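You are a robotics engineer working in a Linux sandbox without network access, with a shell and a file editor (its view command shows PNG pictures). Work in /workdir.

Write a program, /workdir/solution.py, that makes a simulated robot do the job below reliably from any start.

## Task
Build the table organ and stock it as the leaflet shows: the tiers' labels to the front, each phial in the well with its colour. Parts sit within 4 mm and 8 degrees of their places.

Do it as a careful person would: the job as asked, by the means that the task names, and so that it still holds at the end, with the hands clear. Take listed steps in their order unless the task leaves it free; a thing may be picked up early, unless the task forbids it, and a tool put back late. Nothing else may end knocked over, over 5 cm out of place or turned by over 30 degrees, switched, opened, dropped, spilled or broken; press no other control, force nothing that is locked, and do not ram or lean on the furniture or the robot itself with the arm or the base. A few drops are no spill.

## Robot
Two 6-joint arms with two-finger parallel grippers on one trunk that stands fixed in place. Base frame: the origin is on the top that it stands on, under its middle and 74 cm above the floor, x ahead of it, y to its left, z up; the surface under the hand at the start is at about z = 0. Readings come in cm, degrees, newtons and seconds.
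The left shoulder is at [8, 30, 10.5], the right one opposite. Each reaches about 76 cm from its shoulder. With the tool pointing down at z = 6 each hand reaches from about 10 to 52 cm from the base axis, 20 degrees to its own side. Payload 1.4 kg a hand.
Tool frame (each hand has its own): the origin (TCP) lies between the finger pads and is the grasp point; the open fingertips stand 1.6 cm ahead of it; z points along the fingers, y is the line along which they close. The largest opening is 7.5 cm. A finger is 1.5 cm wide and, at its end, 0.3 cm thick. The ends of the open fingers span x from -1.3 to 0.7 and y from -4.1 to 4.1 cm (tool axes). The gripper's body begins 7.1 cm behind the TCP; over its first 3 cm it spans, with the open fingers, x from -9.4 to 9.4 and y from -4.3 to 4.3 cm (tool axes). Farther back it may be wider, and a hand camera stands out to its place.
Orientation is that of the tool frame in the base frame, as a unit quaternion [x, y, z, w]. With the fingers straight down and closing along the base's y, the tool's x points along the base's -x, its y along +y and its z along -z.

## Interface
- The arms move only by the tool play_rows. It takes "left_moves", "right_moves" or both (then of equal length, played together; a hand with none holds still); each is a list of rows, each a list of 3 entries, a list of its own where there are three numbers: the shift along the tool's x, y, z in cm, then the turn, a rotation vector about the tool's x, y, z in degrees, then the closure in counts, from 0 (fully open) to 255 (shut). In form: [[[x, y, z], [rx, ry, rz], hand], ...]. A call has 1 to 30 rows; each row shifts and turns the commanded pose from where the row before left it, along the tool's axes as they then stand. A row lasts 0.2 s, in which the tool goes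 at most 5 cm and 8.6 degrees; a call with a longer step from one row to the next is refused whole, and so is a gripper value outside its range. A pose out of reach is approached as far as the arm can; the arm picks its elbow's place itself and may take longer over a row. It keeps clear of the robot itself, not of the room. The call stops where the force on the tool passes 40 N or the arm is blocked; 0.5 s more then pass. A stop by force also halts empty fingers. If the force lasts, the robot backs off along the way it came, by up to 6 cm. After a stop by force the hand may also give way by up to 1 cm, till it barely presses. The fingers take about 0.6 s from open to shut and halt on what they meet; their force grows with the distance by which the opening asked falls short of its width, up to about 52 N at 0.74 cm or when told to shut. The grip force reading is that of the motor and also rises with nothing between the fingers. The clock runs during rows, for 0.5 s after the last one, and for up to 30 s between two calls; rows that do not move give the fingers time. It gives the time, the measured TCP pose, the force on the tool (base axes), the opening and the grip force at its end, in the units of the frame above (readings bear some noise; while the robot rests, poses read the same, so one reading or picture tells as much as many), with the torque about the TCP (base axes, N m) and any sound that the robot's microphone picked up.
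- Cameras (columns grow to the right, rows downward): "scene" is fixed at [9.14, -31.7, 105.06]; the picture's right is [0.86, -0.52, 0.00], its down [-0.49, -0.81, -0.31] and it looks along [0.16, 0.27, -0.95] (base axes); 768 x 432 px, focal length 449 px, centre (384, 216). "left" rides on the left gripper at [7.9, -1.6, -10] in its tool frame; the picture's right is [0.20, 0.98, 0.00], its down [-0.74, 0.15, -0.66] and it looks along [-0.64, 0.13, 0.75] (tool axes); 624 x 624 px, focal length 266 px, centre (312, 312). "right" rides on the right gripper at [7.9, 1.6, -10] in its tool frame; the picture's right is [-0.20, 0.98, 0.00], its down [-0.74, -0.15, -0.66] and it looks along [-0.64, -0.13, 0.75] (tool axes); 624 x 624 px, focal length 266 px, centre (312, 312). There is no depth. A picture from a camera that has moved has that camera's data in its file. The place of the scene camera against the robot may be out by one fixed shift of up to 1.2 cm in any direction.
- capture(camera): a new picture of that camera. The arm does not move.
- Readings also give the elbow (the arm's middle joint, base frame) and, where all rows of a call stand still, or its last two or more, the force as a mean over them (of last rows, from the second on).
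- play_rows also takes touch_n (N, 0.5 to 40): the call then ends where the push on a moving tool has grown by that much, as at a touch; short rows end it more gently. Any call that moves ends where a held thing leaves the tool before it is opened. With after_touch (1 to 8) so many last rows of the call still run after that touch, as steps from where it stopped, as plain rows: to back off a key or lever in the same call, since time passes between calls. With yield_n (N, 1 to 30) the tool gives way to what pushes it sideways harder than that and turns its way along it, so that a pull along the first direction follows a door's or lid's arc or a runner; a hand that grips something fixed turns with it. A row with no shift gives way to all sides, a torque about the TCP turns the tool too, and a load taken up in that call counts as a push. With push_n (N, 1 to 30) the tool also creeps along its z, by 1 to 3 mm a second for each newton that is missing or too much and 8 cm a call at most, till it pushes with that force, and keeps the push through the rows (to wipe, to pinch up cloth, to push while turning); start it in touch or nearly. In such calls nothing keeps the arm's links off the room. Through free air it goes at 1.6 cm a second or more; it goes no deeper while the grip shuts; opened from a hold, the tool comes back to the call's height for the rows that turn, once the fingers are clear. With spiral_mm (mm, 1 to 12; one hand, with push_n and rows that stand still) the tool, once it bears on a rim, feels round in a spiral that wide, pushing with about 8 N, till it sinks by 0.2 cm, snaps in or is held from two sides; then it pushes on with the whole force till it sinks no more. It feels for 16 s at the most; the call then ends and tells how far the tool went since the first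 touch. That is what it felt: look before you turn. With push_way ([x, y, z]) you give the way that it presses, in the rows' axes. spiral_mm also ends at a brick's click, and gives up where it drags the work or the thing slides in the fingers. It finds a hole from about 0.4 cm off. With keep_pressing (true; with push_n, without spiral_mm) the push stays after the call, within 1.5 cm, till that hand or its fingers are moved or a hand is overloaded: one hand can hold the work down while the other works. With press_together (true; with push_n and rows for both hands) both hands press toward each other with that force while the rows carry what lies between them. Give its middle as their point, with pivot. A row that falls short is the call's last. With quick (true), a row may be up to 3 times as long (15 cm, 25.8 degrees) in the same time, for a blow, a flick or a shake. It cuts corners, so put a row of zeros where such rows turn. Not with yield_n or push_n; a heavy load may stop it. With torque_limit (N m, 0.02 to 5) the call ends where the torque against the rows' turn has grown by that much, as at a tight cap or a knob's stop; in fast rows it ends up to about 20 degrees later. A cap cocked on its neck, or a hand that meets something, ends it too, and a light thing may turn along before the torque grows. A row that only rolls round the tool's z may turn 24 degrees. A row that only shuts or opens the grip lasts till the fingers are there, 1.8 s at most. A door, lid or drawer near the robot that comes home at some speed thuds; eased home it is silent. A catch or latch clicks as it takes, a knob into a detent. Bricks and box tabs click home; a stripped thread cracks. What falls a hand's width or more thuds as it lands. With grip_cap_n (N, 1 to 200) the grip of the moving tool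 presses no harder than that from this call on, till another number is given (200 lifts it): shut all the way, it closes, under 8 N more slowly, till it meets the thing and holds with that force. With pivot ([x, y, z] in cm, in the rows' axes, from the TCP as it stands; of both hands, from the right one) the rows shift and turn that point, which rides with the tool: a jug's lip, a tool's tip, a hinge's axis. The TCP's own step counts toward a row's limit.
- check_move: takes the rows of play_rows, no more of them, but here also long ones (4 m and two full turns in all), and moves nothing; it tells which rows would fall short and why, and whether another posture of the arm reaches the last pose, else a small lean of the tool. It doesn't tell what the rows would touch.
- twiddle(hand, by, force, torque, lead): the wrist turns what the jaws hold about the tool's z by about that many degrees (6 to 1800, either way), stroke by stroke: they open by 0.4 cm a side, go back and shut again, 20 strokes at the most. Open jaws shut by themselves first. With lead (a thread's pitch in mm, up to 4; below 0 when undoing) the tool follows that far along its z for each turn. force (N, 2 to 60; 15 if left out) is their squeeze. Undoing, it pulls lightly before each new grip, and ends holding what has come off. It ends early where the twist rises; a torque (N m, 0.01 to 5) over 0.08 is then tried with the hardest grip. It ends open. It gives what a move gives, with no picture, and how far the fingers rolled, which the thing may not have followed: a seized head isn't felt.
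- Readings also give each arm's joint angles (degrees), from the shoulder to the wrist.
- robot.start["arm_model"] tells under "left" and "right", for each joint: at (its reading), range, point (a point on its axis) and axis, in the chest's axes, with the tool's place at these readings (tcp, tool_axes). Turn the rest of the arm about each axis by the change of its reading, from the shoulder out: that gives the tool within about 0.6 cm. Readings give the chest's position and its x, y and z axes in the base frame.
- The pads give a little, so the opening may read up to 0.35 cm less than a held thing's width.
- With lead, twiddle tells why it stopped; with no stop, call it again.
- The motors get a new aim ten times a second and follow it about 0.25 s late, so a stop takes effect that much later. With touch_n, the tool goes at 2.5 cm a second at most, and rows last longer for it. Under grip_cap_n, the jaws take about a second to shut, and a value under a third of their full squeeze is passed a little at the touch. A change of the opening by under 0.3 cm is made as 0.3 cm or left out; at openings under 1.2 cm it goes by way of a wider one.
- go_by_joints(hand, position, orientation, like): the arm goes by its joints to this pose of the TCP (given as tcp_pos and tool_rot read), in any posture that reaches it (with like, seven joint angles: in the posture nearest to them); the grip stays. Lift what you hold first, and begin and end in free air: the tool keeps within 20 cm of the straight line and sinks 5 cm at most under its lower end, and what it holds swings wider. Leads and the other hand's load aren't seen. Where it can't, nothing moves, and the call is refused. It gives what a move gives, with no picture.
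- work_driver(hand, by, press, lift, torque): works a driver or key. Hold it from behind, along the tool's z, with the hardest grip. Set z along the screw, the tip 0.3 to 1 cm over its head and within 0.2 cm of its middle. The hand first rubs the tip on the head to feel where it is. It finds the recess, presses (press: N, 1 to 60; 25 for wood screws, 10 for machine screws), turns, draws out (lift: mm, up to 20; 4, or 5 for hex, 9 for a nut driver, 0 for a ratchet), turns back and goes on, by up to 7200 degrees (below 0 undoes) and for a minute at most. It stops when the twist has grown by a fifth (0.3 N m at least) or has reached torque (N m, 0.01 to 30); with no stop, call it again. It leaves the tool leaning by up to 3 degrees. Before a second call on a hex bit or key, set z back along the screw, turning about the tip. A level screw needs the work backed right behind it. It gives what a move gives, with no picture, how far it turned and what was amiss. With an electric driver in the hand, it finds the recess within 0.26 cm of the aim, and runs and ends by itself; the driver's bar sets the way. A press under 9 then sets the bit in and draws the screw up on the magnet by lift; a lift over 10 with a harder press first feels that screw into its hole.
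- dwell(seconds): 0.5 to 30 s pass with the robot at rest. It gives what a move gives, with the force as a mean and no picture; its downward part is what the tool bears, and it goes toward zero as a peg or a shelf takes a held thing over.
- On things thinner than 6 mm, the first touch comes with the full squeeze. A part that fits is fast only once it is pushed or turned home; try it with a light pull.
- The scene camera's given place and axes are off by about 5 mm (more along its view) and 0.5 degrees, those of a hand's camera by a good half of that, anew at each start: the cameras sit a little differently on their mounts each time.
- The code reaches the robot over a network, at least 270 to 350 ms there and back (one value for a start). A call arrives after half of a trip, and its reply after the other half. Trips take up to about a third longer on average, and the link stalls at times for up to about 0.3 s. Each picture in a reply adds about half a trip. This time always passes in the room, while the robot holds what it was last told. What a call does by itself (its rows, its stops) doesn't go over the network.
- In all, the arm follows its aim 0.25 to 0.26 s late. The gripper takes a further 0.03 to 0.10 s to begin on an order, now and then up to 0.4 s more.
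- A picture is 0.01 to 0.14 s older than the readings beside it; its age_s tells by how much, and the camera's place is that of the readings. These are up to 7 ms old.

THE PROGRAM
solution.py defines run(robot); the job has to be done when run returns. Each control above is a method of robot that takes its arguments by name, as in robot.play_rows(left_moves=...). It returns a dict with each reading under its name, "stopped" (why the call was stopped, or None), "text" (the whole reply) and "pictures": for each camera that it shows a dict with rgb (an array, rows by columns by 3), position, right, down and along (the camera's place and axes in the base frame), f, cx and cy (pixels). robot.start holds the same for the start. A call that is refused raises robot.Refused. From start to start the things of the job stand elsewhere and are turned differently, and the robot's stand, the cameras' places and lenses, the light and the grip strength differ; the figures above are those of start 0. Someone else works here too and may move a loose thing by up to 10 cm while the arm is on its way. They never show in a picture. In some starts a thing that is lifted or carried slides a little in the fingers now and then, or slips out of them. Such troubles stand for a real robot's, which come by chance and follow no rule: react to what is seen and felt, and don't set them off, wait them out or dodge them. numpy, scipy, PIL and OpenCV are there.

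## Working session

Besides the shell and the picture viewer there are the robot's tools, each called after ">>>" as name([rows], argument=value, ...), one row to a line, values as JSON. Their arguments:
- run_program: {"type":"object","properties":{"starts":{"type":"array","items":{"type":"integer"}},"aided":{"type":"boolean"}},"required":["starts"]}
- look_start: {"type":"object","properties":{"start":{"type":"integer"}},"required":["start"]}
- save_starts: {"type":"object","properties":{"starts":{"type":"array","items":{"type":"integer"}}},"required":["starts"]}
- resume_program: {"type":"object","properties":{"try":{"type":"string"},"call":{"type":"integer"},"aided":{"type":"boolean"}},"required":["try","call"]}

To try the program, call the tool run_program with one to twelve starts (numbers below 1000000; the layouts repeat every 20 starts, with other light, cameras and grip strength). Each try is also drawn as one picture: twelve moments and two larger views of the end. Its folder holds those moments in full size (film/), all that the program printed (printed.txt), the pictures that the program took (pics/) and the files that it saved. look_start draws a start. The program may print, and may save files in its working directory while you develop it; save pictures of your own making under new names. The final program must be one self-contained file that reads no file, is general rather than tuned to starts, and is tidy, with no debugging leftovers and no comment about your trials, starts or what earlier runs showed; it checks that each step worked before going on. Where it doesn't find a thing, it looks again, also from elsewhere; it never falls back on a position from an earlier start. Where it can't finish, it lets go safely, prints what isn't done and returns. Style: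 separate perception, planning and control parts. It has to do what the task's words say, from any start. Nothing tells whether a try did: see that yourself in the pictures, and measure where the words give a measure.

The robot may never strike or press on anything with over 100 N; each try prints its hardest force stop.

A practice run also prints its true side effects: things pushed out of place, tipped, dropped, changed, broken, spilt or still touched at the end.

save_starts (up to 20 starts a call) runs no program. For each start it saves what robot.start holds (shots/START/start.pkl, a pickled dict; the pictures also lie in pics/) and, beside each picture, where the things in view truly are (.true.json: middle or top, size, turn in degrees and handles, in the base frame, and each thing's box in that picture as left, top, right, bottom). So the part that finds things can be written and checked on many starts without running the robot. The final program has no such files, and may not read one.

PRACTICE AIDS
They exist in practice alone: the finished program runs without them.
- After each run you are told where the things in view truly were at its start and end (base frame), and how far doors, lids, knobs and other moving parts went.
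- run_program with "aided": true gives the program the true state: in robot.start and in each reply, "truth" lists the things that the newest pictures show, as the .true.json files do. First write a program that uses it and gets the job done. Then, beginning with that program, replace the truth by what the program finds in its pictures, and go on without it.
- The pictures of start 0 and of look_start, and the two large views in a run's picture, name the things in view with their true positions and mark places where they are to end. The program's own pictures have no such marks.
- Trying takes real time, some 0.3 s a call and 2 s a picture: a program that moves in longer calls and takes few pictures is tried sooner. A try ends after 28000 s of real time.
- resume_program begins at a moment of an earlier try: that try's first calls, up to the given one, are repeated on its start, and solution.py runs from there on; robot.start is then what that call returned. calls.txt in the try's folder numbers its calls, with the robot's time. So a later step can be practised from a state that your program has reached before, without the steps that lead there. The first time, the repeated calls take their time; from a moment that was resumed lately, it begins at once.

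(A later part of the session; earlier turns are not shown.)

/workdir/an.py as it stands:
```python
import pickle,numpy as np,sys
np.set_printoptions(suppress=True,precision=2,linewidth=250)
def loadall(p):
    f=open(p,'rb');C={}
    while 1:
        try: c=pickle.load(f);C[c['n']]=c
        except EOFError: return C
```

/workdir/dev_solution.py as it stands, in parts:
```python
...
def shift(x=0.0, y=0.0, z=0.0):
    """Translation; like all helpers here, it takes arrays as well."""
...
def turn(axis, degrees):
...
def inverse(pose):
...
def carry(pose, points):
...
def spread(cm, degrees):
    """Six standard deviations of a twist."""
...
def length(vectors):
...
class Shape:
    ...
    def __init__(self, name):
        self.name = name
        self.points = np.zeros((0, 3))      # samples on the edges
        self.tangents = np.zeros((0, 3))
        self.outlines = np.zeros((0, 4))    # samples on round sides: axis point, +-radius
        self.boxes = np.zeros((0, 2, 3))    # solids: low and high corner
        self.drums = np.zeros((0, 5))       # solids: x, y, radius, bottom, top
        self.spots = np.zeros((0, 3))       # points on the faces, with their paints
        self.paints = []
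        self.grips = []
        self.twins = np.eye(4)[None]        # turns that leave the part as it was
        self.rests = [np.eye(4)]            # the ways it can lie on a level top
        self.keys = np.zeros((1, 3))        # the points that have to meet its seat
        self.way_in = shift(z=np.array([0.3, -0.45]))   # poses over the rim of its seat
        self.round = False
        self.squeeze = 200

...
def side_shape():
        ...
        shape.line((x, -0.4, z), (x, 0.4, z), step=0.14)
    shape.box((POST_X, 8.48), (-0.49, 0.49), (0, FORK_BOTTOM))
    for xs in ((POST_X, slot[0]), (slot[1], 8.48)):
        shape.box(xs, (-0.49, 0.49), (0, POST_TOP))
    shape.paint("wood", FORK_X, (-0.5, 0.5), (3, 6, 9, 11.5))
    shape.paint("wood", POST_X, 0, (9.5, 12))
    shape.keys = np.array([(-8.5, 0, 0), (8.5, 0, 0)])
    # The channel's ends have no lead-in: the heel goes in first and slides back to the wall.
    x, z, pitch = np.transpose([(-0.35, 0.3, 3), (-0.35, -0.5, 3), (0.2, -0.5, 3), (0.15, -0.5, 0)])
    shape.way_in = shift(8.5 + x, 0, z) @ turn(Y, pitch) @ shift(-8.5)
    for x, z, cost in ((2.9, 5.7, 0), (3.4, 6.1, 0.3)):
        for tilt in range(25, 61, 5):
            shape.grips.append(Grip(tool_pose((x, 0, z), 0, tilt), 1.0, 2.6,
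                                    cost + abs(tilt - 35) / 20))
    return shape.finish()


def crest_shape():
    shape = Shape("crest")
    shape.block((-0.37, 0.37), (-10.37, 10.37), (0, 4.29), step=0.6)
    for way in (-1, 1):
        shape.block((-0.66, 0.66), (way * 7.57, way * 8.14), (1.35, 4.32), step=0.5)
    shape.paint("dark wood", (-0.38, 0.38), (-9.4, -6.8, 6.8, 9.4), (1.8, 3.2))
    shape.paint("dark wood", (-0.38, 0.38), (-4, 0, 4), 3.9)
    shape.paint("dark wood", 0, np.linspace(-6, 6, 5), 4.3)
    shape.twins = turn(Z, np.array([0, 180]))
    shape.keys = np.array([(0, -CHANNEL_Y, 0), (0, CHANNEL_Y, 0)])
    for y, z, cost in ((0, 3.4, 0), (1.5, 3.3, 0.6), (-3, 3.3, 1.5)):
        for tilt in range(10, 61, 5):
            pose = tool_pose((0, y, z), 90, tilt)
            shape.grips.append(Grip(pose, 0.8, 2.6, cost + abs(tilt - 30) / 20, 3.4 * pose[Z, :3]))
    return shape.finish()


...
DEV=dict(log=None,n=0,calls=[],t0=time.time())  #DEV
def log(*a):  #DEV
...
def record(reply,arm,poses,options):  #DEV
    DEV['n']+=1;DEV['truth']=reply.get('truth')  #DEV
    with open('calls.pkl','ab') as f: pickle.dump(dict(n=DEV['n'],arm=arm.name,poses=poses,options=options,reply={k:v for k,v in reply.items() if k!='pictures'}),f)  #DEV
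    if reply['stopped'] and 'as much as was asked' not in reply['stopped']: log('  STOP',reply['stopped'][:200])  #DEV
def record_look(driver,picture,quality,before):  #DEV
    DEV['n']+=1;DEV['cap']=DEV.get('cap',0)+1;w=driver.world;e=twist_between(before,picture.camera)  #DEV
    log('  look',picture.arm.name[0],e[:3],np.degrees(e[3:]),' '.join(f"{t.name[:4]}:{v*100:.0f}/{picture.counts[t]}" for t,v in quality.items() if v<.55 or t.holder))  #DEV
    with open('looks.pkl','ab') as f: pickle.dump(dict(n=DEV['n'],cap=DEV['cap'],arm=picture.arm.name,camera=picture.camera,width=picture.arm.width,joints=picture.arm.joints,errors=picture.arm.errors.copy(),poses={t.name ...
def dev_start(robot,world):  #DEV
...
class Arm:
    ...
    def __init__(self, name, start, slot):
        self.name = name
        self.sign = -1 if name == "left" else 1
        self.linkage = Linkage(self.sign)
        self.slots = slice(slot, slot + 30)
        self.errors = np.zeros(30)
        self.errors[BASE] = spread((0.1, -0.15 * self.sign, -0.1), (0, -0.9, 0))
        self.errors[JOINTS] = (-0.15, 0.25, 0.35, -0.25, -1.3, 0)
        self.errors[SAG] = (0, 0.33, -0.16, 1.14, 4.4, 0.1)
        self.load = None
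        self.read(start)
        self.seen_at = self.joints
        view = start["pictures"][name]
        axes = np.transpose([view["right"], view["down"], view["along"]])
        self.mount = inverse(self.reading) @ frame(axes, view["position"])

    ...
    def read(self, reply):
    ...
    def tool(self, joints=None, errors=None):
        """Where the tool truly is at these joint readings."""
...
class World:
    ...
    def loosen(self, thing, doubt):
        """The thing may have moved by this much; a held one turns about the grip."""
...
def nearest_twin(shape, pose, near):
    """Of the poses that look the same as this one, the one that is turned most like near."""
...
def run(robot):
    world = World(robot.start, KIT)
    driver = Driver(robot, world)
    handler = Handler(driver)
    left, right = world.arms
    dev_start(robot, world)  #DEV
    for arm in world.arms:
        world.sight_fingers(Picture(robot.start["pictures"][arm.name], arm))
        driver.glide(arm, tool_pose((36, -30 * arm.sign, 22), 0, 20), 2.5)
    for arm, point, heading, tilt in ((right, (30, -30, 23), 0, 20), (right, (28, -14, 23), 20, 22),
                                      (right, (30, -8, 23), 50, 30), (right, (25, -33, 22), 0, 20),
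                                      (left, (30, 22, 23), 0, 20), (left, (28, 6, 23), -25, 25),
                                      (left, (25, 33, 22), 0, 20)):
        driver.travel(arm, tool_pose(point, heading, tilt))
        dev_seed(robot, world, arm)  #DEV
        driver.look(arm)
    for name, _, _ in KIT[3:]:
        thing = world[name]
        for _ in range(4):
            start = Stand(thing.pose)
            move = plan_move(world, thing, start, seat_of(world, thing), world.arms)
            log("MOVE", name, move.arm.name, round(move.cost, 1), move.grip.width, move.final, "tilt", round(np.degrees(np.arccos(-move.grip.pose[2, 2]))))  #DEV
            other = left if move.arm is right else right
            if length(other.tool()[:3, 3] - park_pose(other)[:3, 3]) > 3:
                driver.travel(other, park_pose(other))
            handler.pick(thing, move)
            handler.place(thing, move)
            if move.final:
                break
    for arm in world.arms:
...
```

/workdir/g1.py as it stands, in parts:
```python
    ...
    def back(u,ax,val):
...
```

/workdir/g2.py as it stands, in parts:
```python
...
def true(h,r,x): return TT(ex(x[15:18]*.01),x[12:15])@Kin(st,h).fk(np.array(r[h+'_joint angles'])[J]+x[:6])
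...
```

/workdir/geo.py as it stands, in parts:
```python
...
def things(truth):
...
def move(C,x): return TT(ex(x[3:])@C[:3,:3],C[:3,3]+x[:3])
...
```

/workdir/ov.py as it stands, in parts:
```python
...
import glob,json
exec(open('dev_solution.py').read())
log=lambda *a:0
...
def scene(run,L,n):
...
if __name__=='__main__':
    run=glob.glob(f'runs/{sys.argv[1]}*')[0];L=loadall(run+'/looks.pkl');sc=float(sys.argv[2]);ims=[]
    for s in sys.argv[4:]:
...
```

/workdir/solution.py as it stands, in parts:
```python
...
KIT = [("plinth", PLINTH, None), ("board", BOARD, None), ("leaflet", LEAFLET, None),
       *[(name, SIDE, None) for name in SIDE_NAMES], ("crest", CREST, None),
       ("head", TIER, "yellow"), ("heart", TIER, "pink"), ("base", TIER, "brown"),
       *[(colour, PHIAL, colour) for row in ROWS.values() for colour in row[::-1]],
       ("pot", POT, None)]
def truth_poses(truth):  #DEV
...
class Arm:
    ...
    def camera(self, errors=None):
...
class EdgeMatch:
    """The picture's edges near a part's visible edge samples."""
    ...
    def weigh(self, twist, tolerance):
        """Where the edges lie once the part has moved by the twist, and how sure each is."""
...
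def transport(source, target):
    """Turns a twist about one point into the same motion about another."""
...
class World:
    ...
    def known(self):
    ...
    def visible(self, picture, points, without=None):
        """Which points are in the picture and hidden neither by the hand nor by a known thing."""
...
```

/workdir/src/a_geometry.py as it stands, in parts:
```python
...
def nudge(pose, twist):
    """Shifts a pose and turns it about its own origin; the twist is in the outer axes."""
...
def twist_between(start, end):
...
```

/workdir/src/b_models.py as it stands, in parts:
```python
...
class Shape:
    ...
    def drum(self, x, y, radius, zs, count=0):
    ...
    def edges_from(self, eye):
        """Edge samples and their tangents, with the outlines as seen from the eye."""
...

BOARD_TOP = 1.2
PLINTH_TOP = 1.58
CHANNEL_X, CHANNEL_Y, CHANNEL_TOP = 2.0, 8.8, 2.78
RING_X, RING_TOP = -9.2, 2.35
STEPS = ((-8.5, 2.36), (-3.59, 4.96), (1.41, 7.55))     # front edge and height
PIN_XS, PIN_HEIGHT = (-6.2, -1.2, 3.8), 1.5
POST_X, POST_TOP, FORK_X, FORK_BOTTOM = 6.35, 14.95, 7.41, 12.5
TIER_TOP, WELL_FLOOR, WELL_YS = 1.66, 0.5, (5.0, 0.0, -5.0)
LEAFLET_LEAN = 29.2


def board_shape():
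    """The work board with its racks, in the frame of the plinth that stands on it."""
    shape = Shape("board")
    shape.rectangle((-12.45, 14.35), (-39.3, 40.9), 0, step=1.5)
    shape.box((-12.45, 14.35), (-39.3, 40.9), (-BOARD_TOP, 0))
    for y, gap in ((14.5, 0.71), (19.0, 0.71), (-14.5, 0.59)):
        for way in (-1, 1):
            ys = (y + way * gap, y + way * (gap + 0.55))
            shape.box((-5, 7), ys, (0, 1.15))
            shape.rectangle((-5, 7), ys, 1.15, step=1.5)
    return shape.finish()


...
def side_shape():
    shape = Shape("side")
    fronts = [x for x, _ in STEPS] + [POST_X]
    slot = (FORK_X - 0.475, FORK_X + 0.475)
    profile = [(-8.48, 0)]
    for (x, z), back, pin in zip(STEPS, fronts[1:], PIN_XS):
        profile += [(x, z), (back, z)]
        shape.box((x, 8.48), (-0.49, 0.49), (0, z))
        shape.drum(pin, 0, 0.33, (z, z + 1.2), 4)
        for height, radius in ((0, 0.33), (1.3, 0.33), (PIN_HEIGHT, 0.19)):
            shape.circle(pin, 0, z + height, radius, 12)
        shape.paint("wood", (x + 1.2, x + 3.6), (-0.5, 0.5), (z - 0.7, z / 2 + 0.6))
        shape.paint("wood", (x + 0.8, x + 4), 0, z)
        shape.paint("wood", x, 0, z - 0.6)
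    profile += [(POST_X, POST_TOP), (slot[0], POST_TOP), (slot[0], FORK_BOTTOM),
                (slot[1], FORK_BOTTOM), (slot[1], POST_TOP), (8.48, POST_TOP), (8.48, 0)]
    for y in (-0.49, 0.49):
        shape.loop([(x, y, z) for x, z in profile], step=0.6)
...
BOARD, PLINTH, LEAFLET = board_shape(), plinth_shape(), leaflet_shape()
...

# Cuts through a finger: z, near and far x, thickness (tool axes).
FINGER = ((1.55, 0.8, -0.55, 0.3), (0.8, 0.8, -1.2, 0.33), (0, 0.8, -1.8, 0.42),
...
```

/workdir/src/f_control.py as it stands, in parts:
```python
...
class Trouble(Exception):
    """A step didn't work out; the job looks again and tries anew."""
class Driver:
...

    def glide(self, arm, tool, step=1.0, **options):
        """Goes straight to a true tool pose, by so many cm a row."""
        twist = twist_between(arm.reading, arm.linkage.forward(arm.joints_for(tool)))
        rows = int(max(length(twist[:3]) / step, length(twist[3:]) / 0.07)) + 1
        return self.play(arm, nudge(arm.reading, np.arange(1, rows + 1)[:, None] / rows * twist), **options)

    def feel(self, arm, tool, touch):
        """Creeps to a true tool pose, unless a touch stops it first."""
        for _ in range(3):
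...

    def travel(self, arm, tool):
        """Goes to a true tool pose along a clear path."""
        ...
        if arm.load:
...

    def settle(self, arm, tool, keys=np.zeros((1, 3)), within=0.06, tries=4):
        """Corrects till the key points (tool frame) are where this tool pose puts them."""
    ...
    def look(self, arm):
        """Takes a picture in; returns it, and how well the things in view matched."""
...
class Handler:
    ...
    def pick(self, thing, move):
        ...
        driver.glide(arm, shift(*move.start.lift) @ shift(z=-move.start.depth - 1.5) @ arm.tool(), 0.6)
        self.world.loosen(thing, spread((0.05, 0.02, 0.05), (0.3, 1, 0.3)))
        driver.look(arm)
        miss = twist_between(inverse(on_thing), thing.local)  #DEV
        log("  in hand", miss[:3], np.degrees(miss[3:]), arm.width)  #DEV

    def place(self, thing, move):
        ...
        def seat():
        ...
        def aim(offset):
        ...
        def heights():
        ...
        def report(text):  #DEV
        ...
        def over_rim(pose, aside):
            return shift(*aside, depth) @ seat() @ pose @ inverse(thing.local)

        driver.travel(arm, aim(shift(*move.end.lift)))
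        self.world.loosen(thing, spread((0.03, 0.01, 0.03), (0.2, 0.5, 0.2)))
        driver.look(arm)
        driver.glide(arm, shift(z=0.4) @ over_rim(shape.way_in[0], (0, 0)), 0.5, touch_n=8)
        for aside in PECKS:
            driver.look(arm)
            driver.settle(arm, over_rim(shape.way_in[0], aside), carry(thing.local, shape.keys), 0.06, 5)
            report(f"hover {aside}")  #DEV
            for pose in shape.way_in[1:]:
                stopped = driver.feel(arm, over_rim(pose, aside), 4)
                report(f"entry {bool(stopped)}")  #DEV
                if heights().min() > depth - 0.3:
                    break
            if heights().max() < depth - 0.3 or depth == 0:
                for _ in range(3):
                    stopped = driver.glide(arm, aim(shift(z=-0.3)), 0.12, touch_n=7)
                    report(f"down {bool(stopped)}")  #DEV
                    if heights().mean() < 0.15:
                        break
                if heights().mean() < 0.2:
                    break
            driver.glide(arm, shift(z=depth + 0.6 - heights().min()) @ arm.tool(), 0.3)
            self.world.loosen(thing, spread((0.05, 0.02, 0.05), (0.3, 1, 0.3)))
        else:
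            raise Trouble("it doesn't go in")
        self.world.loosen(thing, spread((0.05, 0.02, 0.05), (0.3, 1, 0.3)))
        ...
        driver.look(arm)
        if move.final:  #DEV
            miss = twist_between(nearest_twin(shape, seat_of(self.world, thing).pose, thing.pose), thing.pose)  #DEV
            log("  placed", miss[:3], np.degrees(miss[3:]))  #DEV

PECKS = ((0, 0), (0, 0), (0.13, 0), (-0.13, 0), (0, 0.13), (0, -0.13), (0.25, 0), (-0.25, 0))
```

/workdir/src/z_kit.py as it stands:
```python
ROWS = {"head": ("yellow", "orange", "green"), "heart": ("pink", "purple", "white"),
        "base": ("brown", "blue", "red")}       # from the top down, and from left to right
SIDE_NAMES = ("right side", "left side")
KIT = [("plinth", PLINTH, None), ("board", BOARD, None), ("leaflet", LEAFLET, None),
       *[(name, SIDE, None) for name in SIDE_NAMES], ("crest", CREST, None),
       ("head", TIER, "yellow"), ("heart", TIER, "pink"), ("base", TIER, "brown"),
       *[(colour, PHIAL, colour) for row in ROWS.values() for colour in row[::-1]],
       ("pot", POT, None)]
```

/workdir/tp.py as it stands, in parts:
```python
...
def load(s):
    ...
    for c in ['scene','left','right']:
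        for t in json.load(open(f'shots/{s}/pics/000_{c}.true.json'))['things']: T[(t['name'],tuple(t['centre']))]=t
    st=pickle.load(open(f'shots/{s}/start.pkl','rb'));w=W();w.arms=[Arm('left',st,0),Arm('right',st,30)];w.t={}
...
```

```bash
cd /workdir; cat >> src/dev_log.py <<'E'
def dev_save(driver):  #DEV
    w=driver.world;pickle.dump(dict(cov=w.cov,arms=[(a.errors,a.mount,a.seen_at,driver.closure[a]) for a in w.arms],things={n:{k:v for k,v in vars(t).items() if k not in('shape','holder')} for n,t in w.things.items()}),open(f"state_{DEV['n']+DEV.get('n0',0)}.pkl",'wb'));log('SAVE',DEV['n']+DEV.get('n0',0))  #DEV
def dev_load(driver):  #DEV
    if 'DEV_STATE' not in globals(): return False  #DEV
    s=pickle.loads(DEV_STATE);w=driver.world;w.cov=s['cov'];DEV['n0']=DEV_N  #DEV
    for a,v in zip(w.arms,s['arms']): a.errors,a.mount,a.seen_at,driver.closure[a]=v  #DEV
    for n,v in s['things'].items(): vars(w[n]).update(v)  #DEV
    return True  #DEV
E
cat > build.sh <<'E'
#!/bin/bash
# build.sh [final | RUNPREFIX CALL]
cd /workdir/src
cat a_geometry.py b_models.py z_kit.py dev_truth.py dev_log.py c_world.py d_perception.py $(ls d_search.py 2>/dev/null) e_planning.py f_control.py g_job.py > ../dev_solution.py
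cd ..
if [ "$1" = final ]; then grep -v '#DEV' dev_solution.py > solution.py; else cp dev_solution.py solution.py; fi
if [ -n "$2" ]; then python -c "
import glob;f=glob.glob('runs/$1*/state_$2.pkl')[0];open('solution.py','a').write('\nDEV_N=$2\nDEV_STATE='+repr(open(f,'rb').read())+'\n');print(f)"; fi
python -c "import solution"
E
python - <<'E'
s=open('src/f_control.py').read()
a=s.index("        driver.travel(arm, aim(shift(*move.end.lift)))");b=s.index("        self.world.loosen(thing, spread((0.05, 0.02, 0.05), (0.3, 1, 0.3)))\n        driver.look(arm)\n        report(\"seated\")")
s=s[:a]+'''        driver.travel(arm, aim(shift(*move.end.lift)))
        self.world.loosen(thing, spread((0.03, 0.01, 0.03), (0.2, 0.5, 0.2)))
        driver.look(arm)
        way = shape.way_in if depth else shape.way_in[-1:]
        driver.glide(arm, shift(z=0.5) @ over_rim(way[0], (0, 0)), 0.5)
        for aside in PECKS:
            driver.look(arm)
            driver.settle(arm, shift(z=0.35) @ over_rim(way[0], aside), carry(thing.local, shape.keys), 0.06, 5)
            report(f"hover {aside}")  #DEV
            for pose in way:
                driver.press(arm, over_rim(pose, aside), 3)
                report(f"press {DEV['t']}")  #DEV
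            if heights().max() < depth - 0.3 or depth == 0:
                for _ in range(3):
                    if heights().mean() < 0.15:
                        break
                    driver.press(arm, aim(np.eye(4)), 5)
                    report(f"down {DEV['t']}")  #DEV
                if heights().mean() < 0.25:
                    break
            driver.glide(arm, shift(z=depth + 0.6 - heights().min()) @ arm.tool(), 0.3)
            self.world.loosen(thing, spread((0.05, 0.02, 0.05), (0.3, 1, 0.3)))
        else:
            raise Trouble("it doesn't go in")
'''+s[b:]
a=s.index("    def feel(");b=s.index("    def travel(")
s=s[:a]+'''    def press(self, arm, tool, force):
        """Bears down with this force while going level to a true tool pose."""
        level = shift(z=arm.tool()[Z, 3] - tool[Z, 3]) @ tool
        return self.glide(arm, level, 0.07, rows=5, push_n=force, push_way=(-arm.reading[Z, :3]).tolist())

'''+s[b:]
s=s.replace("def glide(self, arm, tool, step=1.0, **options):","def glide(self, arm, tool, step=1.0, rows=1, **options):")
s=s.replace("rows = int(max(length(twist[:3]) / step, length(twist[3:]) / 0.07)) + 1","rows += int(max(length(twist[:3]) / step, length(twist[3:]) / 0.07))")
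open('src/f_control.py','w').write(s)
s=open('src/b_models.py').read()
s=s.replace("self.way_in = shift(z=np.array([0.3, -0.45]))   # poses","self.way_in = np.eye(4)[None]       # poses")
s=s.replace("""    x, z, pitch = np.transpose([(-0.35, 0.3, 3), (-0.35, -0.5, 3), (0.2, -0.5, 3), (0.15, -0.5, 0)])
    shape.way_in = shift(8.5 + x, 0, z) @ turn(Y, pitch) @ shift(-8.5)
""","""    x, pitch = np.transpose([(-0.35, 2), (0.2, 2), (0.1, 0)])
    shape.way_in = shift(8.5 + x) @ turn(Y, pitch) @ shift(-8.5)
""")
s=s.replace("""    shape.twins = turn(Z, np.array([0, 180]))
""","""    shape.twins = turn(Z, np.array([0, 180]))
    x, pitch = np.transpose([(0.3, -6), (-0.25, -6), (-0.1, 0)])
    shape.way_in = shift(x) @ turn(Y, pitch)
""")
s=s.replace("(-10.37, 10.37), (0, 4.29)","(-10.37, 10.37), (0.03, 4.35)")
open('src/b_models.py','w').write(s)
s=open('src/dev_log.py').read()
s=s.replace("DEV['truth']=reply.get('truth')","DEV['truth']=reply.get('truth');DEV['t']=reply['t']")
s=s.replace("    with open('looks.pkl','ab') as f: pickle.dump(dict(","    with open('looks.pkl','ab') as f: pickle.dump(dict(mount=picture.arm.mount,")
open('src/dev_log.py','w').write(s)
s=open('src/c_world.py').read()
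s=s.replace("""        view = start["pictures"][name]
""","""        if name not in start.get("pictures", {}): return  #DEV
        view = start["pictures"][name]
""")
open('src/c_world.py','w').write(s)
s=open('src/g_job.py').read()
s=s.replace("""    for arm in world.arms:
        world.sight""","""    resumed = dev_load(driver)  #DEV
    for arm in world.arms * (not resumed):
        world.sight""").replace("(left, (25, 33, 22), 0, 20)):","(left, (25, 33, 22), 0, 20)) * (not resumed):")
s=s.replace("""        thing = world[name]
""","""        thing = world[name]
        if thing.seat is not None:
            continue
        dev_save(driver)  #DEV
""").replace("""            if move.final:
                break""","""            if move.final:
                thing.seat = thing.pose
                break""")
open('src/g_job.py','w').write(s)
s=open('src/f_control.py').read()
s=s.replace("""            return shift(*aside, depth) @ seat() @ pose @ inverse(thing.local)""","""            upright = nearest_twin(shape, seat(), np.eye(4))
            return shift(*aside, depth) @ upright @ pose @ inverse(upright) @ aim(np.eye(4))""")
open('src/f_control.py','w').write(s)
E
./build.sh
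```

```text
(no output)
```

>>> run_program(starts=[0], aided=true)

```text
start 0: the program crashed; ended at 239 s after 151 calls; force stops 0; side effects: pupil side is still touched; picture: runs/010_start0/film.png
truly, at the start (base frame, cm): stepped organ side middle [34.5, 5.5, 8.7], turned -90.0 degrees; stepped organ side middle [34.5, 10.0, 8.7], turned -90.0 degrees; organ crest board middle [34.5, -23.5, 3.4], turned 0.0 degrees; base note tier middle [34.5, -37.3, 2.1], turned -180.0 degrees; brown capped phial middle [31.2, 22.0, 4.2], turned -90.0 degrees; blue capped phial middle [37.4, 28.0, 4.2], turned -90.0 degrees; red capped phial middle [24.8, 17.9, 4.2], turned -90.0 degrees; heart note tier middle [34.5, -45.1, 2.1], turned -180.0 degrees; pink capped phial middle [35.7, 16.6, 4.2], turned -45.0 degrees; purple capped phial middle [24.5, 29.3, 4.2], turned 31.0 degrees; white capped phial middle [31.2, 16.0, 4.2], turned -90.0 degrees; head note tier middle [34.5, -29.5, 2.1], turned -180.0 degrees; yellow capped phial middle [37.4, 22.0, 4.2], turned -90.0 degrees; orange capped phial middle [25.0, 22.0, 4.2], turned -90.0 degrees; green capped phial middle [31.2, 28.0, 4.2], turned -90.0 degrees; china blotter pot middle [46.3, 20.1, 4.3], turned 162.0 degrees
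truly, at the end (base frame, cm): stepped organ side middle [35.6, -17.8, 10.3], turned -90.0 degrees; stepped organ side middle [36.0, -0.3, 11.8], turned -89.0 degrees; organ crest board middle [34.5, -23.5, 3.4], turned 0.0 degrees; base note tier middle [34.5, -37.3, 2.1], turned 180.0 degrees; blue capped phial middle [37.4, 28.0, 4.2], turned -90.0 degrees; red capped phial middle [24.8, 17.9, 4.2], turned -90.0 degrees; heart note tier middle [34.5, -45.1, 2.1], turned 180.0 degrees; pink capped phial middle [35.7, 16.6, 4.2], turned -45.0 degrees; purple capped phial middle [24.5, 29.3, 4.2], turned 31.0 degrees; white capped phial middle [31.2, 16.0, 4.2], turned -90.0 degrees; head note tier middle [34.5, -29.5, 2.1], turned 180.0 degrees; orange capped phial middle [25.0, 22.0, 4.2], turned -90.0 degrees; china blotter pot middle [46.3, 20.1, 4.3], turned 162.0 degrees; table organ plinth middle [33.6, -9.0, 2.6], turned -90.0 degrees; organ parts board middle [34.5, -9.0, 1.2], turned -90.0 degrees; table organ leaflet middle [61.5, -20.9, 13.3], turned -91.0 degrees
Traceback (most recent call last):
  File "solution.py", line 1394, in run
    handler.place(thing, move)
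    ~~~~~~~~~~~~~^^^^^^^^^^^^^
  File "solution.py", line 1344, in place
    raise Trouble("it doesn't go in")
<run_path>.Trouble: it doesn't go in
```

```bash
cd /workdir; sed -n '/MOVE right side/,$p' runs/010_start0/log.txt | grep -v look | head -48; python - <<'E'
from an import *
C=loadall('runs/010_start0/calls.pkl');k=0
for n,c in C.items():
    if 'push_n' in c['options'] and k<9:
        k+=1;r=c['reply'];a=c['arm'];t=[t for t in r['truth'] if 'side' in t['name']][a=='left']
        print(n,len(c['poses'])-1,c['poses'][0][:3,3],c['poses'][-1][:3,3],r[a+'_tcp_pos'],t['centre'],t['foot_top_z'],t['tilt'],r['text'].split('\n')[-1][:300] if 'chest' not in r['text'].split('\n')[-1] else '')
E
```

```text
 23 MOVE right side right 2.3 1.0 True tilt 45
 30   before grip [-0.06  0.03 -0.13]
 31   width 0.94 1.0
 34   in hand [ 0.17 -0.04 -0.02] [ 0.23 -0.04 -0.02] 0.94
 40   hover (0, 0) [-0.34  0.01  2.24 -0.35 -0.03  1.64] [ 0.11  2.05 -0.12] [-0.3 -0.2 -1.2]
 41   press 57.5 [-0.23  0.13  0.88 -0.24  0.15  0.32] [0.02 1.91 0.09] [-0.8  0.2  3.4]
 42   press 60.5 [0.2  0.01 0.79 0.19 0.01 0.23] [ 0.07  1.9  -0.01] [-3.  -0.8  4. ]
 43   press 63.1 [0.17 0.08 0.31 0.17 0.09 0.3 ] [0.05 0.05 0.04] [0.6 1.1 0. ]
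 44   down 65.3 [ 0.21 -0.01  0.04  0.21  0.    0.21] [ 0.05 -0.57  0.05] [-2.9  0.1  3.9]
 45   seated [ 0.24 -0.    0.08  0.24  0.01  0.27] [ 0.09 -0.64  0.03] [-2.9  0.1  3.9]
 48   placed [ 0.12 -0.02 -0.02] [-0.27 -0.37  0.22]
 48 SAVE 48
 48 MOVE left side left 1.1 1.0 True tilt 35
 56   before grip [0.02 0.06 0.07]
 57   width 0.94 1.0
 60   in hand [-0.12  0.03 -0.04] [-0.06 -0.85  0.17] 0.94
 67   hover (0, 0) [-0.39 -0.01  2.17 -0.4  -0.01  1.51] [-0.04  2.22 -0.01] [ 0.9 -1.2 -0.8]
 68   press 100.4 [-0.49  0.05  1.24 -0.51  0.    0.58] [-0.12  2.22 -0.15] [ 1.  -1.  -0.9]
 69   press 104.0 [-0.11  0.08  0.94 -0.13  0.09  0.25] [0.05 2.34 0.02] [-2.6  0.9  2. ]
 70   press 106.0 [-0.1   0.02  0.65 -0.1  -0.07  0.49] [-0.14  0.55 -0.31] [ 0.9 -1.8  3.8]
 71   down 107.8 [-0.03  0.02  0.55 -0.03 -0.02  0.46] [-0.31  0.29 -0.13] [-0.5 -0.9  4.8]
 72   down 109.6 [0.14 0.06 0.41 0.14 0.06 0.42] [ 0.14 -0.05  0.  ] [-0.6 -1.1  7.6]
 73   down 111.8 [ 0.11  0.01  0.36  0.11 -0.02  0.48] [ 0.19 -0.42 -0.11] [-0.5 -1.1  6.4]
 78   hover (0, 0) [-0.3   0.    2.14 -0.31 -0.03  1.55] [ 0.15  1.99 -0.11] [ 1.  -0.4 -0.9]
 79   press 118.8 [-0.39  0.07  1.17 -0.4   0.09  0.55] [0.22 2.1  0.04] [ 0.9 -0.9 -1.2]
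 80   press 122.3 [-0.15  0.19  1.12 -0.17  0.11  0.47] [-0.06  2.2  -0.29] [-1.5 -1.   5.8]
 81   press 124.7 [0.27 0.   0.5  0.27 0.04 0.52] [ 0.26 -0.07  0.13] [-0.8 -1.4  3.9]
 82   down 127.0 [ 0.3  -0.01  0.39  0.3   0.01  0.51] [ 0.06 -0.4   0.06] [ 0.9 -1.1  3. ]
 83   down 129.5 [ 0.18 -0.1   0.28  0.18 -0.13  0.53] [-0.36 -0.82 -0.07] [2.4 0.1 5.3]
 84   down 131.5 [ 0.21 -0.1   0.27  0.21 -0.13  0.47] [-0.37 -0.67 -0.08] [-2.9  3.7  3.3]
 89   hover (0.13, 0) [-0.22 -0.    2.24 -0.23 -0.01  1.6 ] [-0.02  2.16 -0.03] [ 0.  -0.5 -0.3]
 90   press 138.8 [-0.16  0.05  1.28 -0.17  0.08  0.63] [0.05 2.16 0.11] [ 0.3 -0.3 -0.5]
 91   press 141.8 [-0.09  0.1   1.19 -0.11  0.08  0.49] [ 0.21  2.38 -0.07] [-2.9  1.5  2.2]
 92   press 143.8 [0.4  0.07 0.66 0.39 0.03 0.56] [ 0.07  0.35 -0.16] [ 0.7 -1.3  1.8]
 93   down 146.8 [ 0.35  0.04  0.34  0.35 -0.01  0.55] [ 0.12 -0.74 -0.16] [ 0.8 -1.2  3.4]
 94   down 149.2 [ 0.3  -0.03  0.22  0.3  -0.1   0.52] [-0.2  -1.01 -0.26] [0.4 0.2 8.3]
 95   down 151.6 [ 0.27 -0.08  0.27  0.27 -0.08  0.45] [ 0.19 -0.62 -0.01] [-1.   0.4  6.5]
101   hover (-0.13, 0) [-0.43  0.03  2.21 -0.45  0.02  1.56] [ 0.    2.21 -0.04] [-0.7  0.  -0.2]
102   press 160.1 [-0.53 -0.07  1.32 -0.54  0.03  0.67] [0.02 2.21 0.33] [ 0.9 -1.7  0.8]
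103   press 163.5 [-0.29  0.16  1.23 -0.31  0.15  0.58] [-0.    2.2  -0.04] [-2.6  0.3  5.3]
104   press 165.7 [0.2  0.15 0.66 0.2  0.08 0.64] [ 0.26  0.07 -0.25] [ 0.3 -1.5  3.2]
105   down 168.1 [0.19 0.09 0.46 0.19 0.01 0.62] [ 0.29 -0.54 -0.25] [-1.4 -0.6  3.7]
106   down 170.1 [0.19 0.12 0.38 0.19 0.06 0.57] [ 0.51 -0.64 -0.18] [-2.   1.6  3.6]
107   down 172.1 [0.16 0.08 0.43 0.16 0.05 0.55] [-0.   -0.41 -0.1 ] [-1.9  0.   5.6]
114   hover (0, 0.13) [-0.33  0.    2.05 -0.34 -0.01  1.45] [-0.2   2.   -0.04] [ 2.3 -2.3  0.3]
115   press 181.6 [-0.37  0.03  1.26 -0.38  0.03  0.7 ] [-0.44  1.88  0.01] [ 0.6 -1.2  4.3]
116   press 185.0 [-0.25  0.22  1.36 -0.26  0.13  0.62] [ 0.08  2.48 -0.3 ] [-4.   0.   4.9]
117   press 187.0 [0.05 0.13 0.93 0.04 0.11 0.73] [ 0.1   0.67 -0.09] [-1.  -1.6  3.8]
41 5 [ 38.61 -17.88  10.5 ] [ 38.61 -17.85  10.5 ] [38.71, -17.7, 9.17] [35.6, -17.8, 11.0] [2.9, 19.0] 4 
42 11 [ 38.71 -17.7    9.17] [ 39.16 -17.85   9.17] [39.13, -17.84, 9.08] [36.0, -17.8, 10.9] [2.8, 19.0] 4 
43 9 [ 39.13 -17.84   9.08] [ 38.84 -17.84   9.09] [38.92, -17.76, 8.99] [35.8, -17.8, 10.6] [2.8, 18.5] 2 
44 7 [ 38.92 -17.76   8.99] [ 38.74 -17.84   8.99] [38.89, -17.85, 8.85] [35.7, -17.8, 10.5] [2.8, 18.3] 2 
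68 5 [38.36 -0.48 10.45] [38.39 -0.47 10.45] [38.25, -0.46, 9.52] [35.4, -0.1, 11.1] [3.1, 19.1] 3 
69 14 [38.25 -0.46  9.52] [38.93 -0.48  9.53] [38.64, -0.41, 9.2] [35.7, -0.2, 10.9] [2.8, 19.0] 4 
70 6 [38.64 -0.41  9.2 ] [38.63 -0.49  9.22] [38.49, -0.52, 9.29] [35.7, -0.2, 10.9] [2.8, 19.0] 4 
71 5 [38.49 -0.52  9.29] [38.54 -0.49  9.3 ] [38.53, -0.47, 9.24] [35.7, -0.1, 10.9] [2.8, 19.0] 4 
72 5 [38.53 -0.47  9.24] [38.54 -0.49  9.24] [38.67, -0.44, 9.17] [35.7, -0.2, 10.9] [2.8, 19.0] 4 
```

```bash
cd /workdir; python ov.py 010 5 4 60:210,250,370,450 60:160,440,320,624 34:270,250,430,450 34:290,440,450,624
```

```text
(no output)
```

View /workdir/v/a.png

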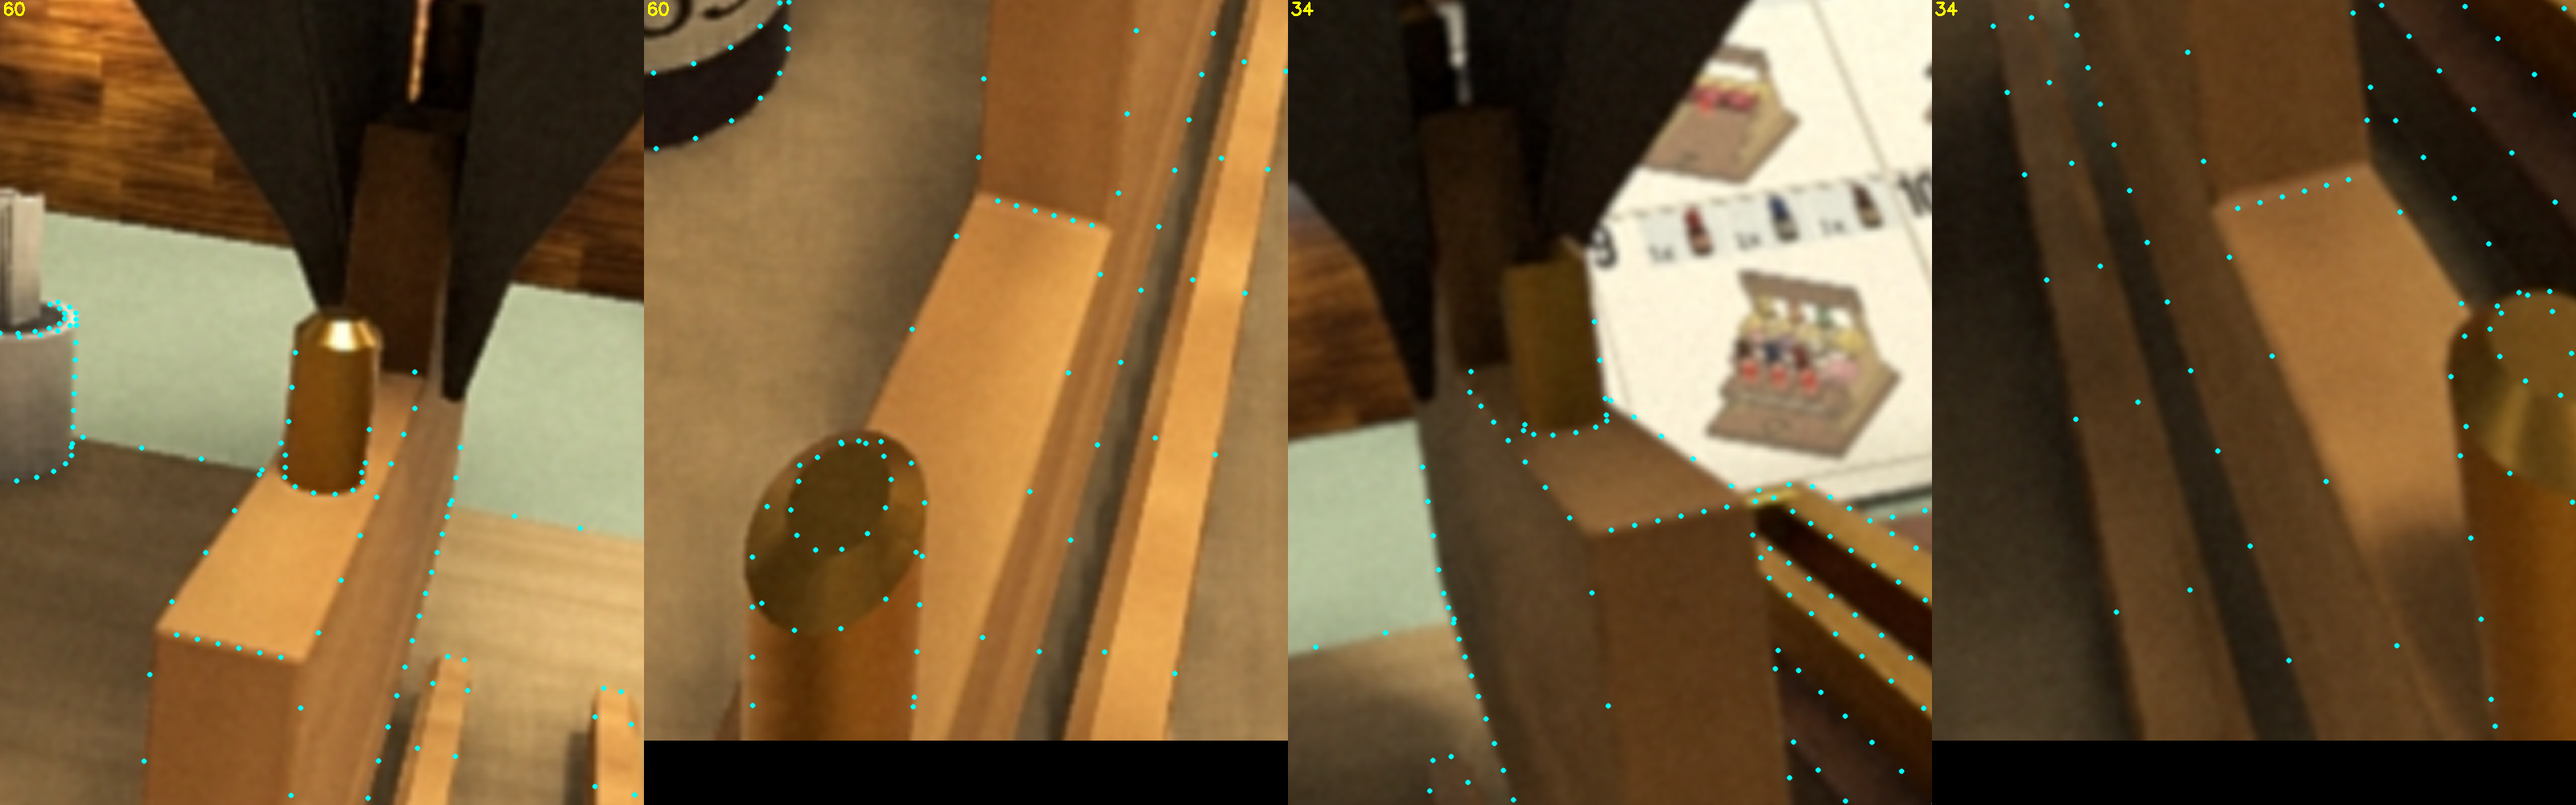

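```bash
cd /workdir; cat > ba2.py <<'E'
# ba2.py iters runs... : fits the float literals of the shape functions
import sys,re,glob,json,time
from ov import *
SRC=open('src/b_models.py').read();GEO=open('src/a_geometry.py').read()
a=SRC.index('BOARD_TOP =');b=SRC.index('# Cuts through a finger')
head,body=SRC[:a],SRC[a:b]
G={};exec(GEO+head,G)
chunks=re.split(r'(?m)^(?=def |BOARD, PLINTH)',body)
SH=dict(board='BOARD',plinth='PLINTH',leaflet='LEAFLET',side='SIDE',crest='CREST',tier='TIER',phial='PHIAL',pot='POT')
params=[]
for i,c in enumerate(chunks):
    for lit in dict.fromkeys(re.findall(r'(?<![\w.])\d+\.\d+',c)): params.append((i,lit))
def build(vals):
    cs=list(chunks)
    for i in range(len(cs)):
        m={lit:v for (j,lit),v in zip(params,vals) if j==i}
        cs[i]=re.sub(r'(?<![\w.])\d+\.\d+',lambda k:repr(float(m.get(k.group(0),k.group(0)))),cs[i])
    g=dict(G);exec(''.join(cs),g);return {k:g[v] for k,v in SH.items()}
v0=np.array([float(l) for _,l in params]);base=build(v0);eye=np.array([-9,3,9.])
def deriv(vals,base):
    D={k:[] for k in SH}
    for j in range(len(vals)):
        v=vals.copy();v[j]+=1e-5;s=build(v)
        for k in SH:
            p,q=s[k].edges_from(eye)[0],base[k].edges_from(eye)[0]
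            if p.shape==q.shape and abs(p-q).max()>1e-7: D[k].append((j,s[k]))
    return D
D=deriv(v0,base);used=sorted({j for k in D for j,_ in D[k]});params=[params[j] for j in used];v0=v0[used];vals=v0.copy();NP=len(v0)
looks=[];stat={};prior={}
for r in sys.argv[2:]:
    step=int(r.split(':')[1]) if ':' in r else 1
    run=glob.glob(f"runs/{r.split(':')[0]}*")[0];L=loadall(run+'/looks.pkl');C=loadall(run+'/calls.pkl');s=int(run.split('start')[-1])%20
    T={}
    for c in('scene','left','right'):
        for t in json.load(open(f'shots/{s}/pics/000_{c}.true.json'))['things']: T[(t['name'],tuple(t['centre']))]=t
    tp=truth_poses(list(T.values()));tp['plinth']=tp['board']=shift(-1,-14.5,0)@tp['right side'];ep={}
    resumed='DEV_STATE=' in open(run+'/solution.py').read()
    last=None
    for k,(n,l) in enumerate(L.items()):
        for h in l['held']: ep[h]=n
        key={t:(run,t,ep.get(t,0)) for t in l['poses']}
        if k%step or last is not None and length(twist_between(last,l['camera'])[:3])<.5: continue
        last=l['camera']
        for t,T in l['poses'].items():
            if t in l['held'] or key[t] in stat: continue
            stat[key[t]]=T
            if key[t][2]==0 and t in tp and length(tp[t][:3,3]-T[:3,3])<.5:
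                sh=dict((a,b) for a,b,_ in KIT)[t];P=nearest_twin(sh,tp[t],T);sq=abs(np.sin(2*np.arctan2(tp[t][1,0],tp[t][0,0])))<1e-3
                prior[key[t]]=(P,spread((.01,.01,.003) if sq and t not in('plinth',) else (.03,.03,.003),(.01,.01,.02 if sq else .3)) if P[2,2]>.9 else spread(.1,1));stat[key[t]]=P
            elif t=='leaflet': prior[key[t]]=(T,spread(1,1))
            elif 'side' in t: prior[key[t]]=(T,spread(.1,.3));P=T.copy();P[:3,:3]=turn(Z,np.degrees(np.arctan2(T[1,0],T[0,0])))[:3,:3];P[2,3]=2.8;prior[key[t]]=(P,spread((.1,.1,.005),(.05,.02,.3)))
            else: prior[key[t]]=(T,spread(.2,.5))
        looks.append(dict(run=run,L=L,n=n,key=key,cam=l['camera'].copy(),held={h:l['poses'][h] for h in l['held']}))
keys=list(stat);idx={k:NP+6*i for i,k in enumerate(keys)};N=NP+6*len(keys);print(len(looks),'looks',NP,'params',N)
for it in range(int(sys.argv[1])):
    shapes=build(vals);D=deriv(vals,shapes);H=np.zeros((N,N));g=np.zeros(N);back=[];tol=[1.2,.9,.7][min(it,2)];Q={k:[] for k in SH}
    for lk in looks:
        w,a,p=scene(lk['run'],lk['L'],lk['n']);p.camera=lk['cam']
        for t in w.known(): t.shape=shapes[t.shape.name];t.local=lk['held'][t.name] if t.name in lk['held'] else stat[lk['key'][t.name]]
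        Js=[];rs=[]
        for t in w.known():
            e=(inverse(t.pose)@p.camera)[:3,3];P,T=t.shape.edges_from(e);seen=w.visible(p,carry(t.pose,P))
            if seen.sum()<12: continue
            m=EdgeMatch(p,t.pose,P[seen],T[seen],4);pl,wt=m.weigh(np.zeros(6),tol)
            if wt.mean()<.3: continue
            Q[t.shape.name].append(wt.mean());J=np.zeros((len(pl),N+12));sl=m.jacobian[:,:3]@t.pose[:3,:3]
            for j,s in D[t.shape.name]: J[:,j]=((s.edges_from(e)[0]-P)[seen]*sl).sum(1)/1e-5
            o=N+6 if t.name in lk['held'] else idx[lk['key'][t.name]];J[:,o:o+6]=m.jacobian
            J[:,N:N+6]=-m.jacobian@transport(p.camera[:3,3],t.pose[:3,3]);s=np.sqrt(wt)/1.0;Js.append(J*s[:,None]);rs.append(pl*s)
        if not Js: continue
        J=np.vstack(Js);r=np.concatenate(rs);nz=np.flatnonzero(abs(J[:,:N]).sum(0));A,B=J[:,nz],J[:,N:]
        W=np.linalg.inv(B.T@B+np.diag(np.tile(spread(.2,.5),2)**-2));AB=A.T@B
        H[np.ix_(nz,nz)]+=A.T@A-AB@W@AB.T;g[nz]+=A.T@r-AB@W@B.T@r;back.append((lk,nz,W,AB,B.T@r))
    H[range(NP),range(NP)]+=1/.05**2;g[:NP]+=(v0-vals)/.05**2
    for k in keys:
        o=idx[k];P,s=prior[k];H[range(o,o+6),range(o,o+6)]+=s**-2;g[o:o+6]+=twist_between(stat[k],P)/s**2
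    Hi=np.linalg.inv(H);x=Hi@g;x*=1.3 if it else 1;vals+=x[:NP]
    for k in keys: stat[k]=nudge(stat[k],x[idx[k]:idx[k]+6])
    for lk,nz,W,AB,Br in back:
        y=W@(Br-AB.T@x[nz]);lk['cam']=nudge(lk['cam'],y[:6])
        for h in lk['held']: lk['held'][h]=nudge(lk['held'][h],y[6:])
    print(it,f'{abs(x[:NP]).max():.3f}',{k:round(float(np.mean(v)),3) for k,v in Q.items() if v},flush=True)
last=None
for j,((i,lit),v) in enumerate(zip(params,vals)):
    if i!=last: print('\n'+chunks[i][:18].split('(')[0],end=': ');last=i
    print(f'{lit}>{v:.3f}'+(f'±{np.sqrt(Hi[j,j]):.2f}' if Hi[j,j]>.01**2 else ''),end='  ')
print()
for k in keys:
    if k[1]=='plinth' or k[2] and 'side' in k[1]: print(k[0][5:],k[1],stat[k][:3,3],np.degrees(twist_between(np.eye(4),stat[k])[3:]),end=' | ')
E
python - <<'E'
s=open('src/b_models.py').read()
a=s.index('BOARD_TOP =');b=s.index('def board_shape')
s=s[:a]+'''BOARD_TOP = 1.2
PLINTH_TOP = 1.6
CHANNEL_X, CHANNEL_Y, CHANNEL_TOP = 2.0, 8.8, 2.78
RING_X, RING_TOP = -9.2, 2.35
STEPS = ((-8.5, 2.39), (-3.59, 4.99), (1.41, 7.59))     # front edge and height
PIN_XS, PIN_HEIGHT = (-6.201, -1.201, 3.801), 1.5
POST_X, POST_TOP, FORK_X, FORK_BOTTOM = 6.35, 14.99, 7.41, 12.5
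TIER_TOP, WELL_FLOOR, WELL_YS = 1.66, 0.5, (5.0, 0.0, -5.0)
LEAFLET_LEAN = 29.2


'''+s[b:]
s=s.replace("shape.drum(pin, 0, 0.33,","shape.drum(pin, 0, 0.345,").replace("((0, 0.33), (1.3, 0.33), (PIN_HEIGHT, 0.19))","((0, 0.345), (1.3, 0.345), (PIN_HEIGHT, 0.19))")
open('src/b_models.py','w').write(s)
E
./build.sh; time python ba2.py 6 007 008 009 010
```

```text
99 looks 80 params 548
0 0.075 {'board': 0.683, 'plinth': 0.716, 'side': 0.68, 'crest': 0.706, 'tier': 0.715, 'phial': 0.742, 'pot': 0.724}
1 0.032 {'board': 0.688, 'plinth': 0.707, 'side': 0.663, 'crest': 0.679, 'tier': 0.72, 'phial': 0.719, 'pot': 0.711}
2 0.024 {'board': 0.671, 'plinth': 0.684, 'side': 0.647, 'crest': 0.641, 'tier': 0.712, 'phial': 0.693, 'pot': 0.68}
3 0.014 {'board': 0.671, 'plinth': 0.685, 'side': 0.658, 'crest': 0.641, 'tier': 0.712, 'phial': 0.694, 'pot': 0.682}
4 0.009 {'board': 0.671, 'plinth': 0.686, 'side': 0.659, 'crest': 0.642, 'tier': 0.711, 'phial': 0.694, 'pot': 0.682}
5 0.006 {'board': 0.672, 'plinth': 0.687, 'side': 0.662, 'crest': 0.643, 'tier': 0.712, 'phial': 0.695, 'pot': 0.683}

BOARD_TOP = 1.2
PL: 1.6>1.499±0.02  2.0>2.005±0.01  8.8>8.803  2.78>2.762±0.04  9.2>9.189±0.01  2.35>2.356±0.04  8.5>8.488  2.39>2.344  3.59>3.580  4.99>4.905  1.41>1.438  7.59>7.518  6.201>6.207  1.201>1.161  3.801>3.828  1.5>1.411  6.35>6.351  14.99>14.887  7.41>7.424  12.5>12.457±0.01  1.66>1.649±0.04  5.0>5.008  0.0>0.001  
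def board_shape: 12.45>12.490  14.35>14.250  39.3>39.305±0.04  40.9>40.891±0.01  14.5>14.500  0.71>0.739  19.0>19.000  0.59>0.623  0.55>0.508  1.15>1.126  
def plinth_shape: 11.45>11.446±0.01  11.42>11.340±0.01  10.95>10.953  0.02>-0.030±0.02  9.1>9.109  8.56>8.540  0.04>0.058±0.04  1.24>1.242  0.55>0.536  2.55>2.517  2.74>2.665  0.03>0.024±0.04  1.54>1.544  1.7>1.716  
def leaflet_shape: 21.1>21.100±0.05  30.15>30.150±0.05  
def side_shape: 0.475>0.455  8.48>8.477  0.49>0.482  0.345>0.346  1.2>1.200±0.05  1.3>1.256  0.19>0.199  0.4>0.400±0.05  
def crest_shape: 0.37>0.362  10.37>10.338  0.03>0.023±0.01  4.35>4.293  0.66>0.672  7.57>7.562  8.14>8.143  1.35>1.366  4.32>4.302  
def tier_shape: 2.3>2.300  0.02>0.031±0.04  0.4>0.384  1.41>1.388  
def phial_shape: 1.34>1.346  0.11>0.057  3.61>3.610±0.05  1.05>1.052  4.27>4.218  5.9>5.841  1.22>1.184  
def pot_shape: 1.4>1.368  3.37>3.332  1.15>1.128  
007_start0 plinth [33.5  -9.01  1.2 ] [0.   0.   0.02] | 007_start0 right side [ 35.53 -17.82   2.8 ] [-0.02  0.    0.32] | 008_start0 plinth [33.49 -9.01  1.2 ] [-0.    0.01  0.02] | 008_start0 right side [ 35.54 -17.86   2.79] [-0.   -0.03  0.02] | 008_start0 left side [35.54 -0.18  2.8 ] [-0.   -0.   -0.01] | 009_start0 plinth [33.5  -9.01  1.2 ] [-0.    0.01  0.01] | 009_start0 right side [ 35.53 -17.84   2.79] [-0.03 -0.02  0.19] | 009_start0 left side [35.52 -0.24  2.8 ] [ 0.    0.   -0.11] | 010_start0 plinth [33.49 -9.01  1.2 ] [0.   0.   0.02] | 010_start0 right side [ 35.51 -17.84   2.8 ] [-0.01 -0.    0.19] | 
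real	0m42.638s
user	1m10.856s
sys	0m0.392s
```

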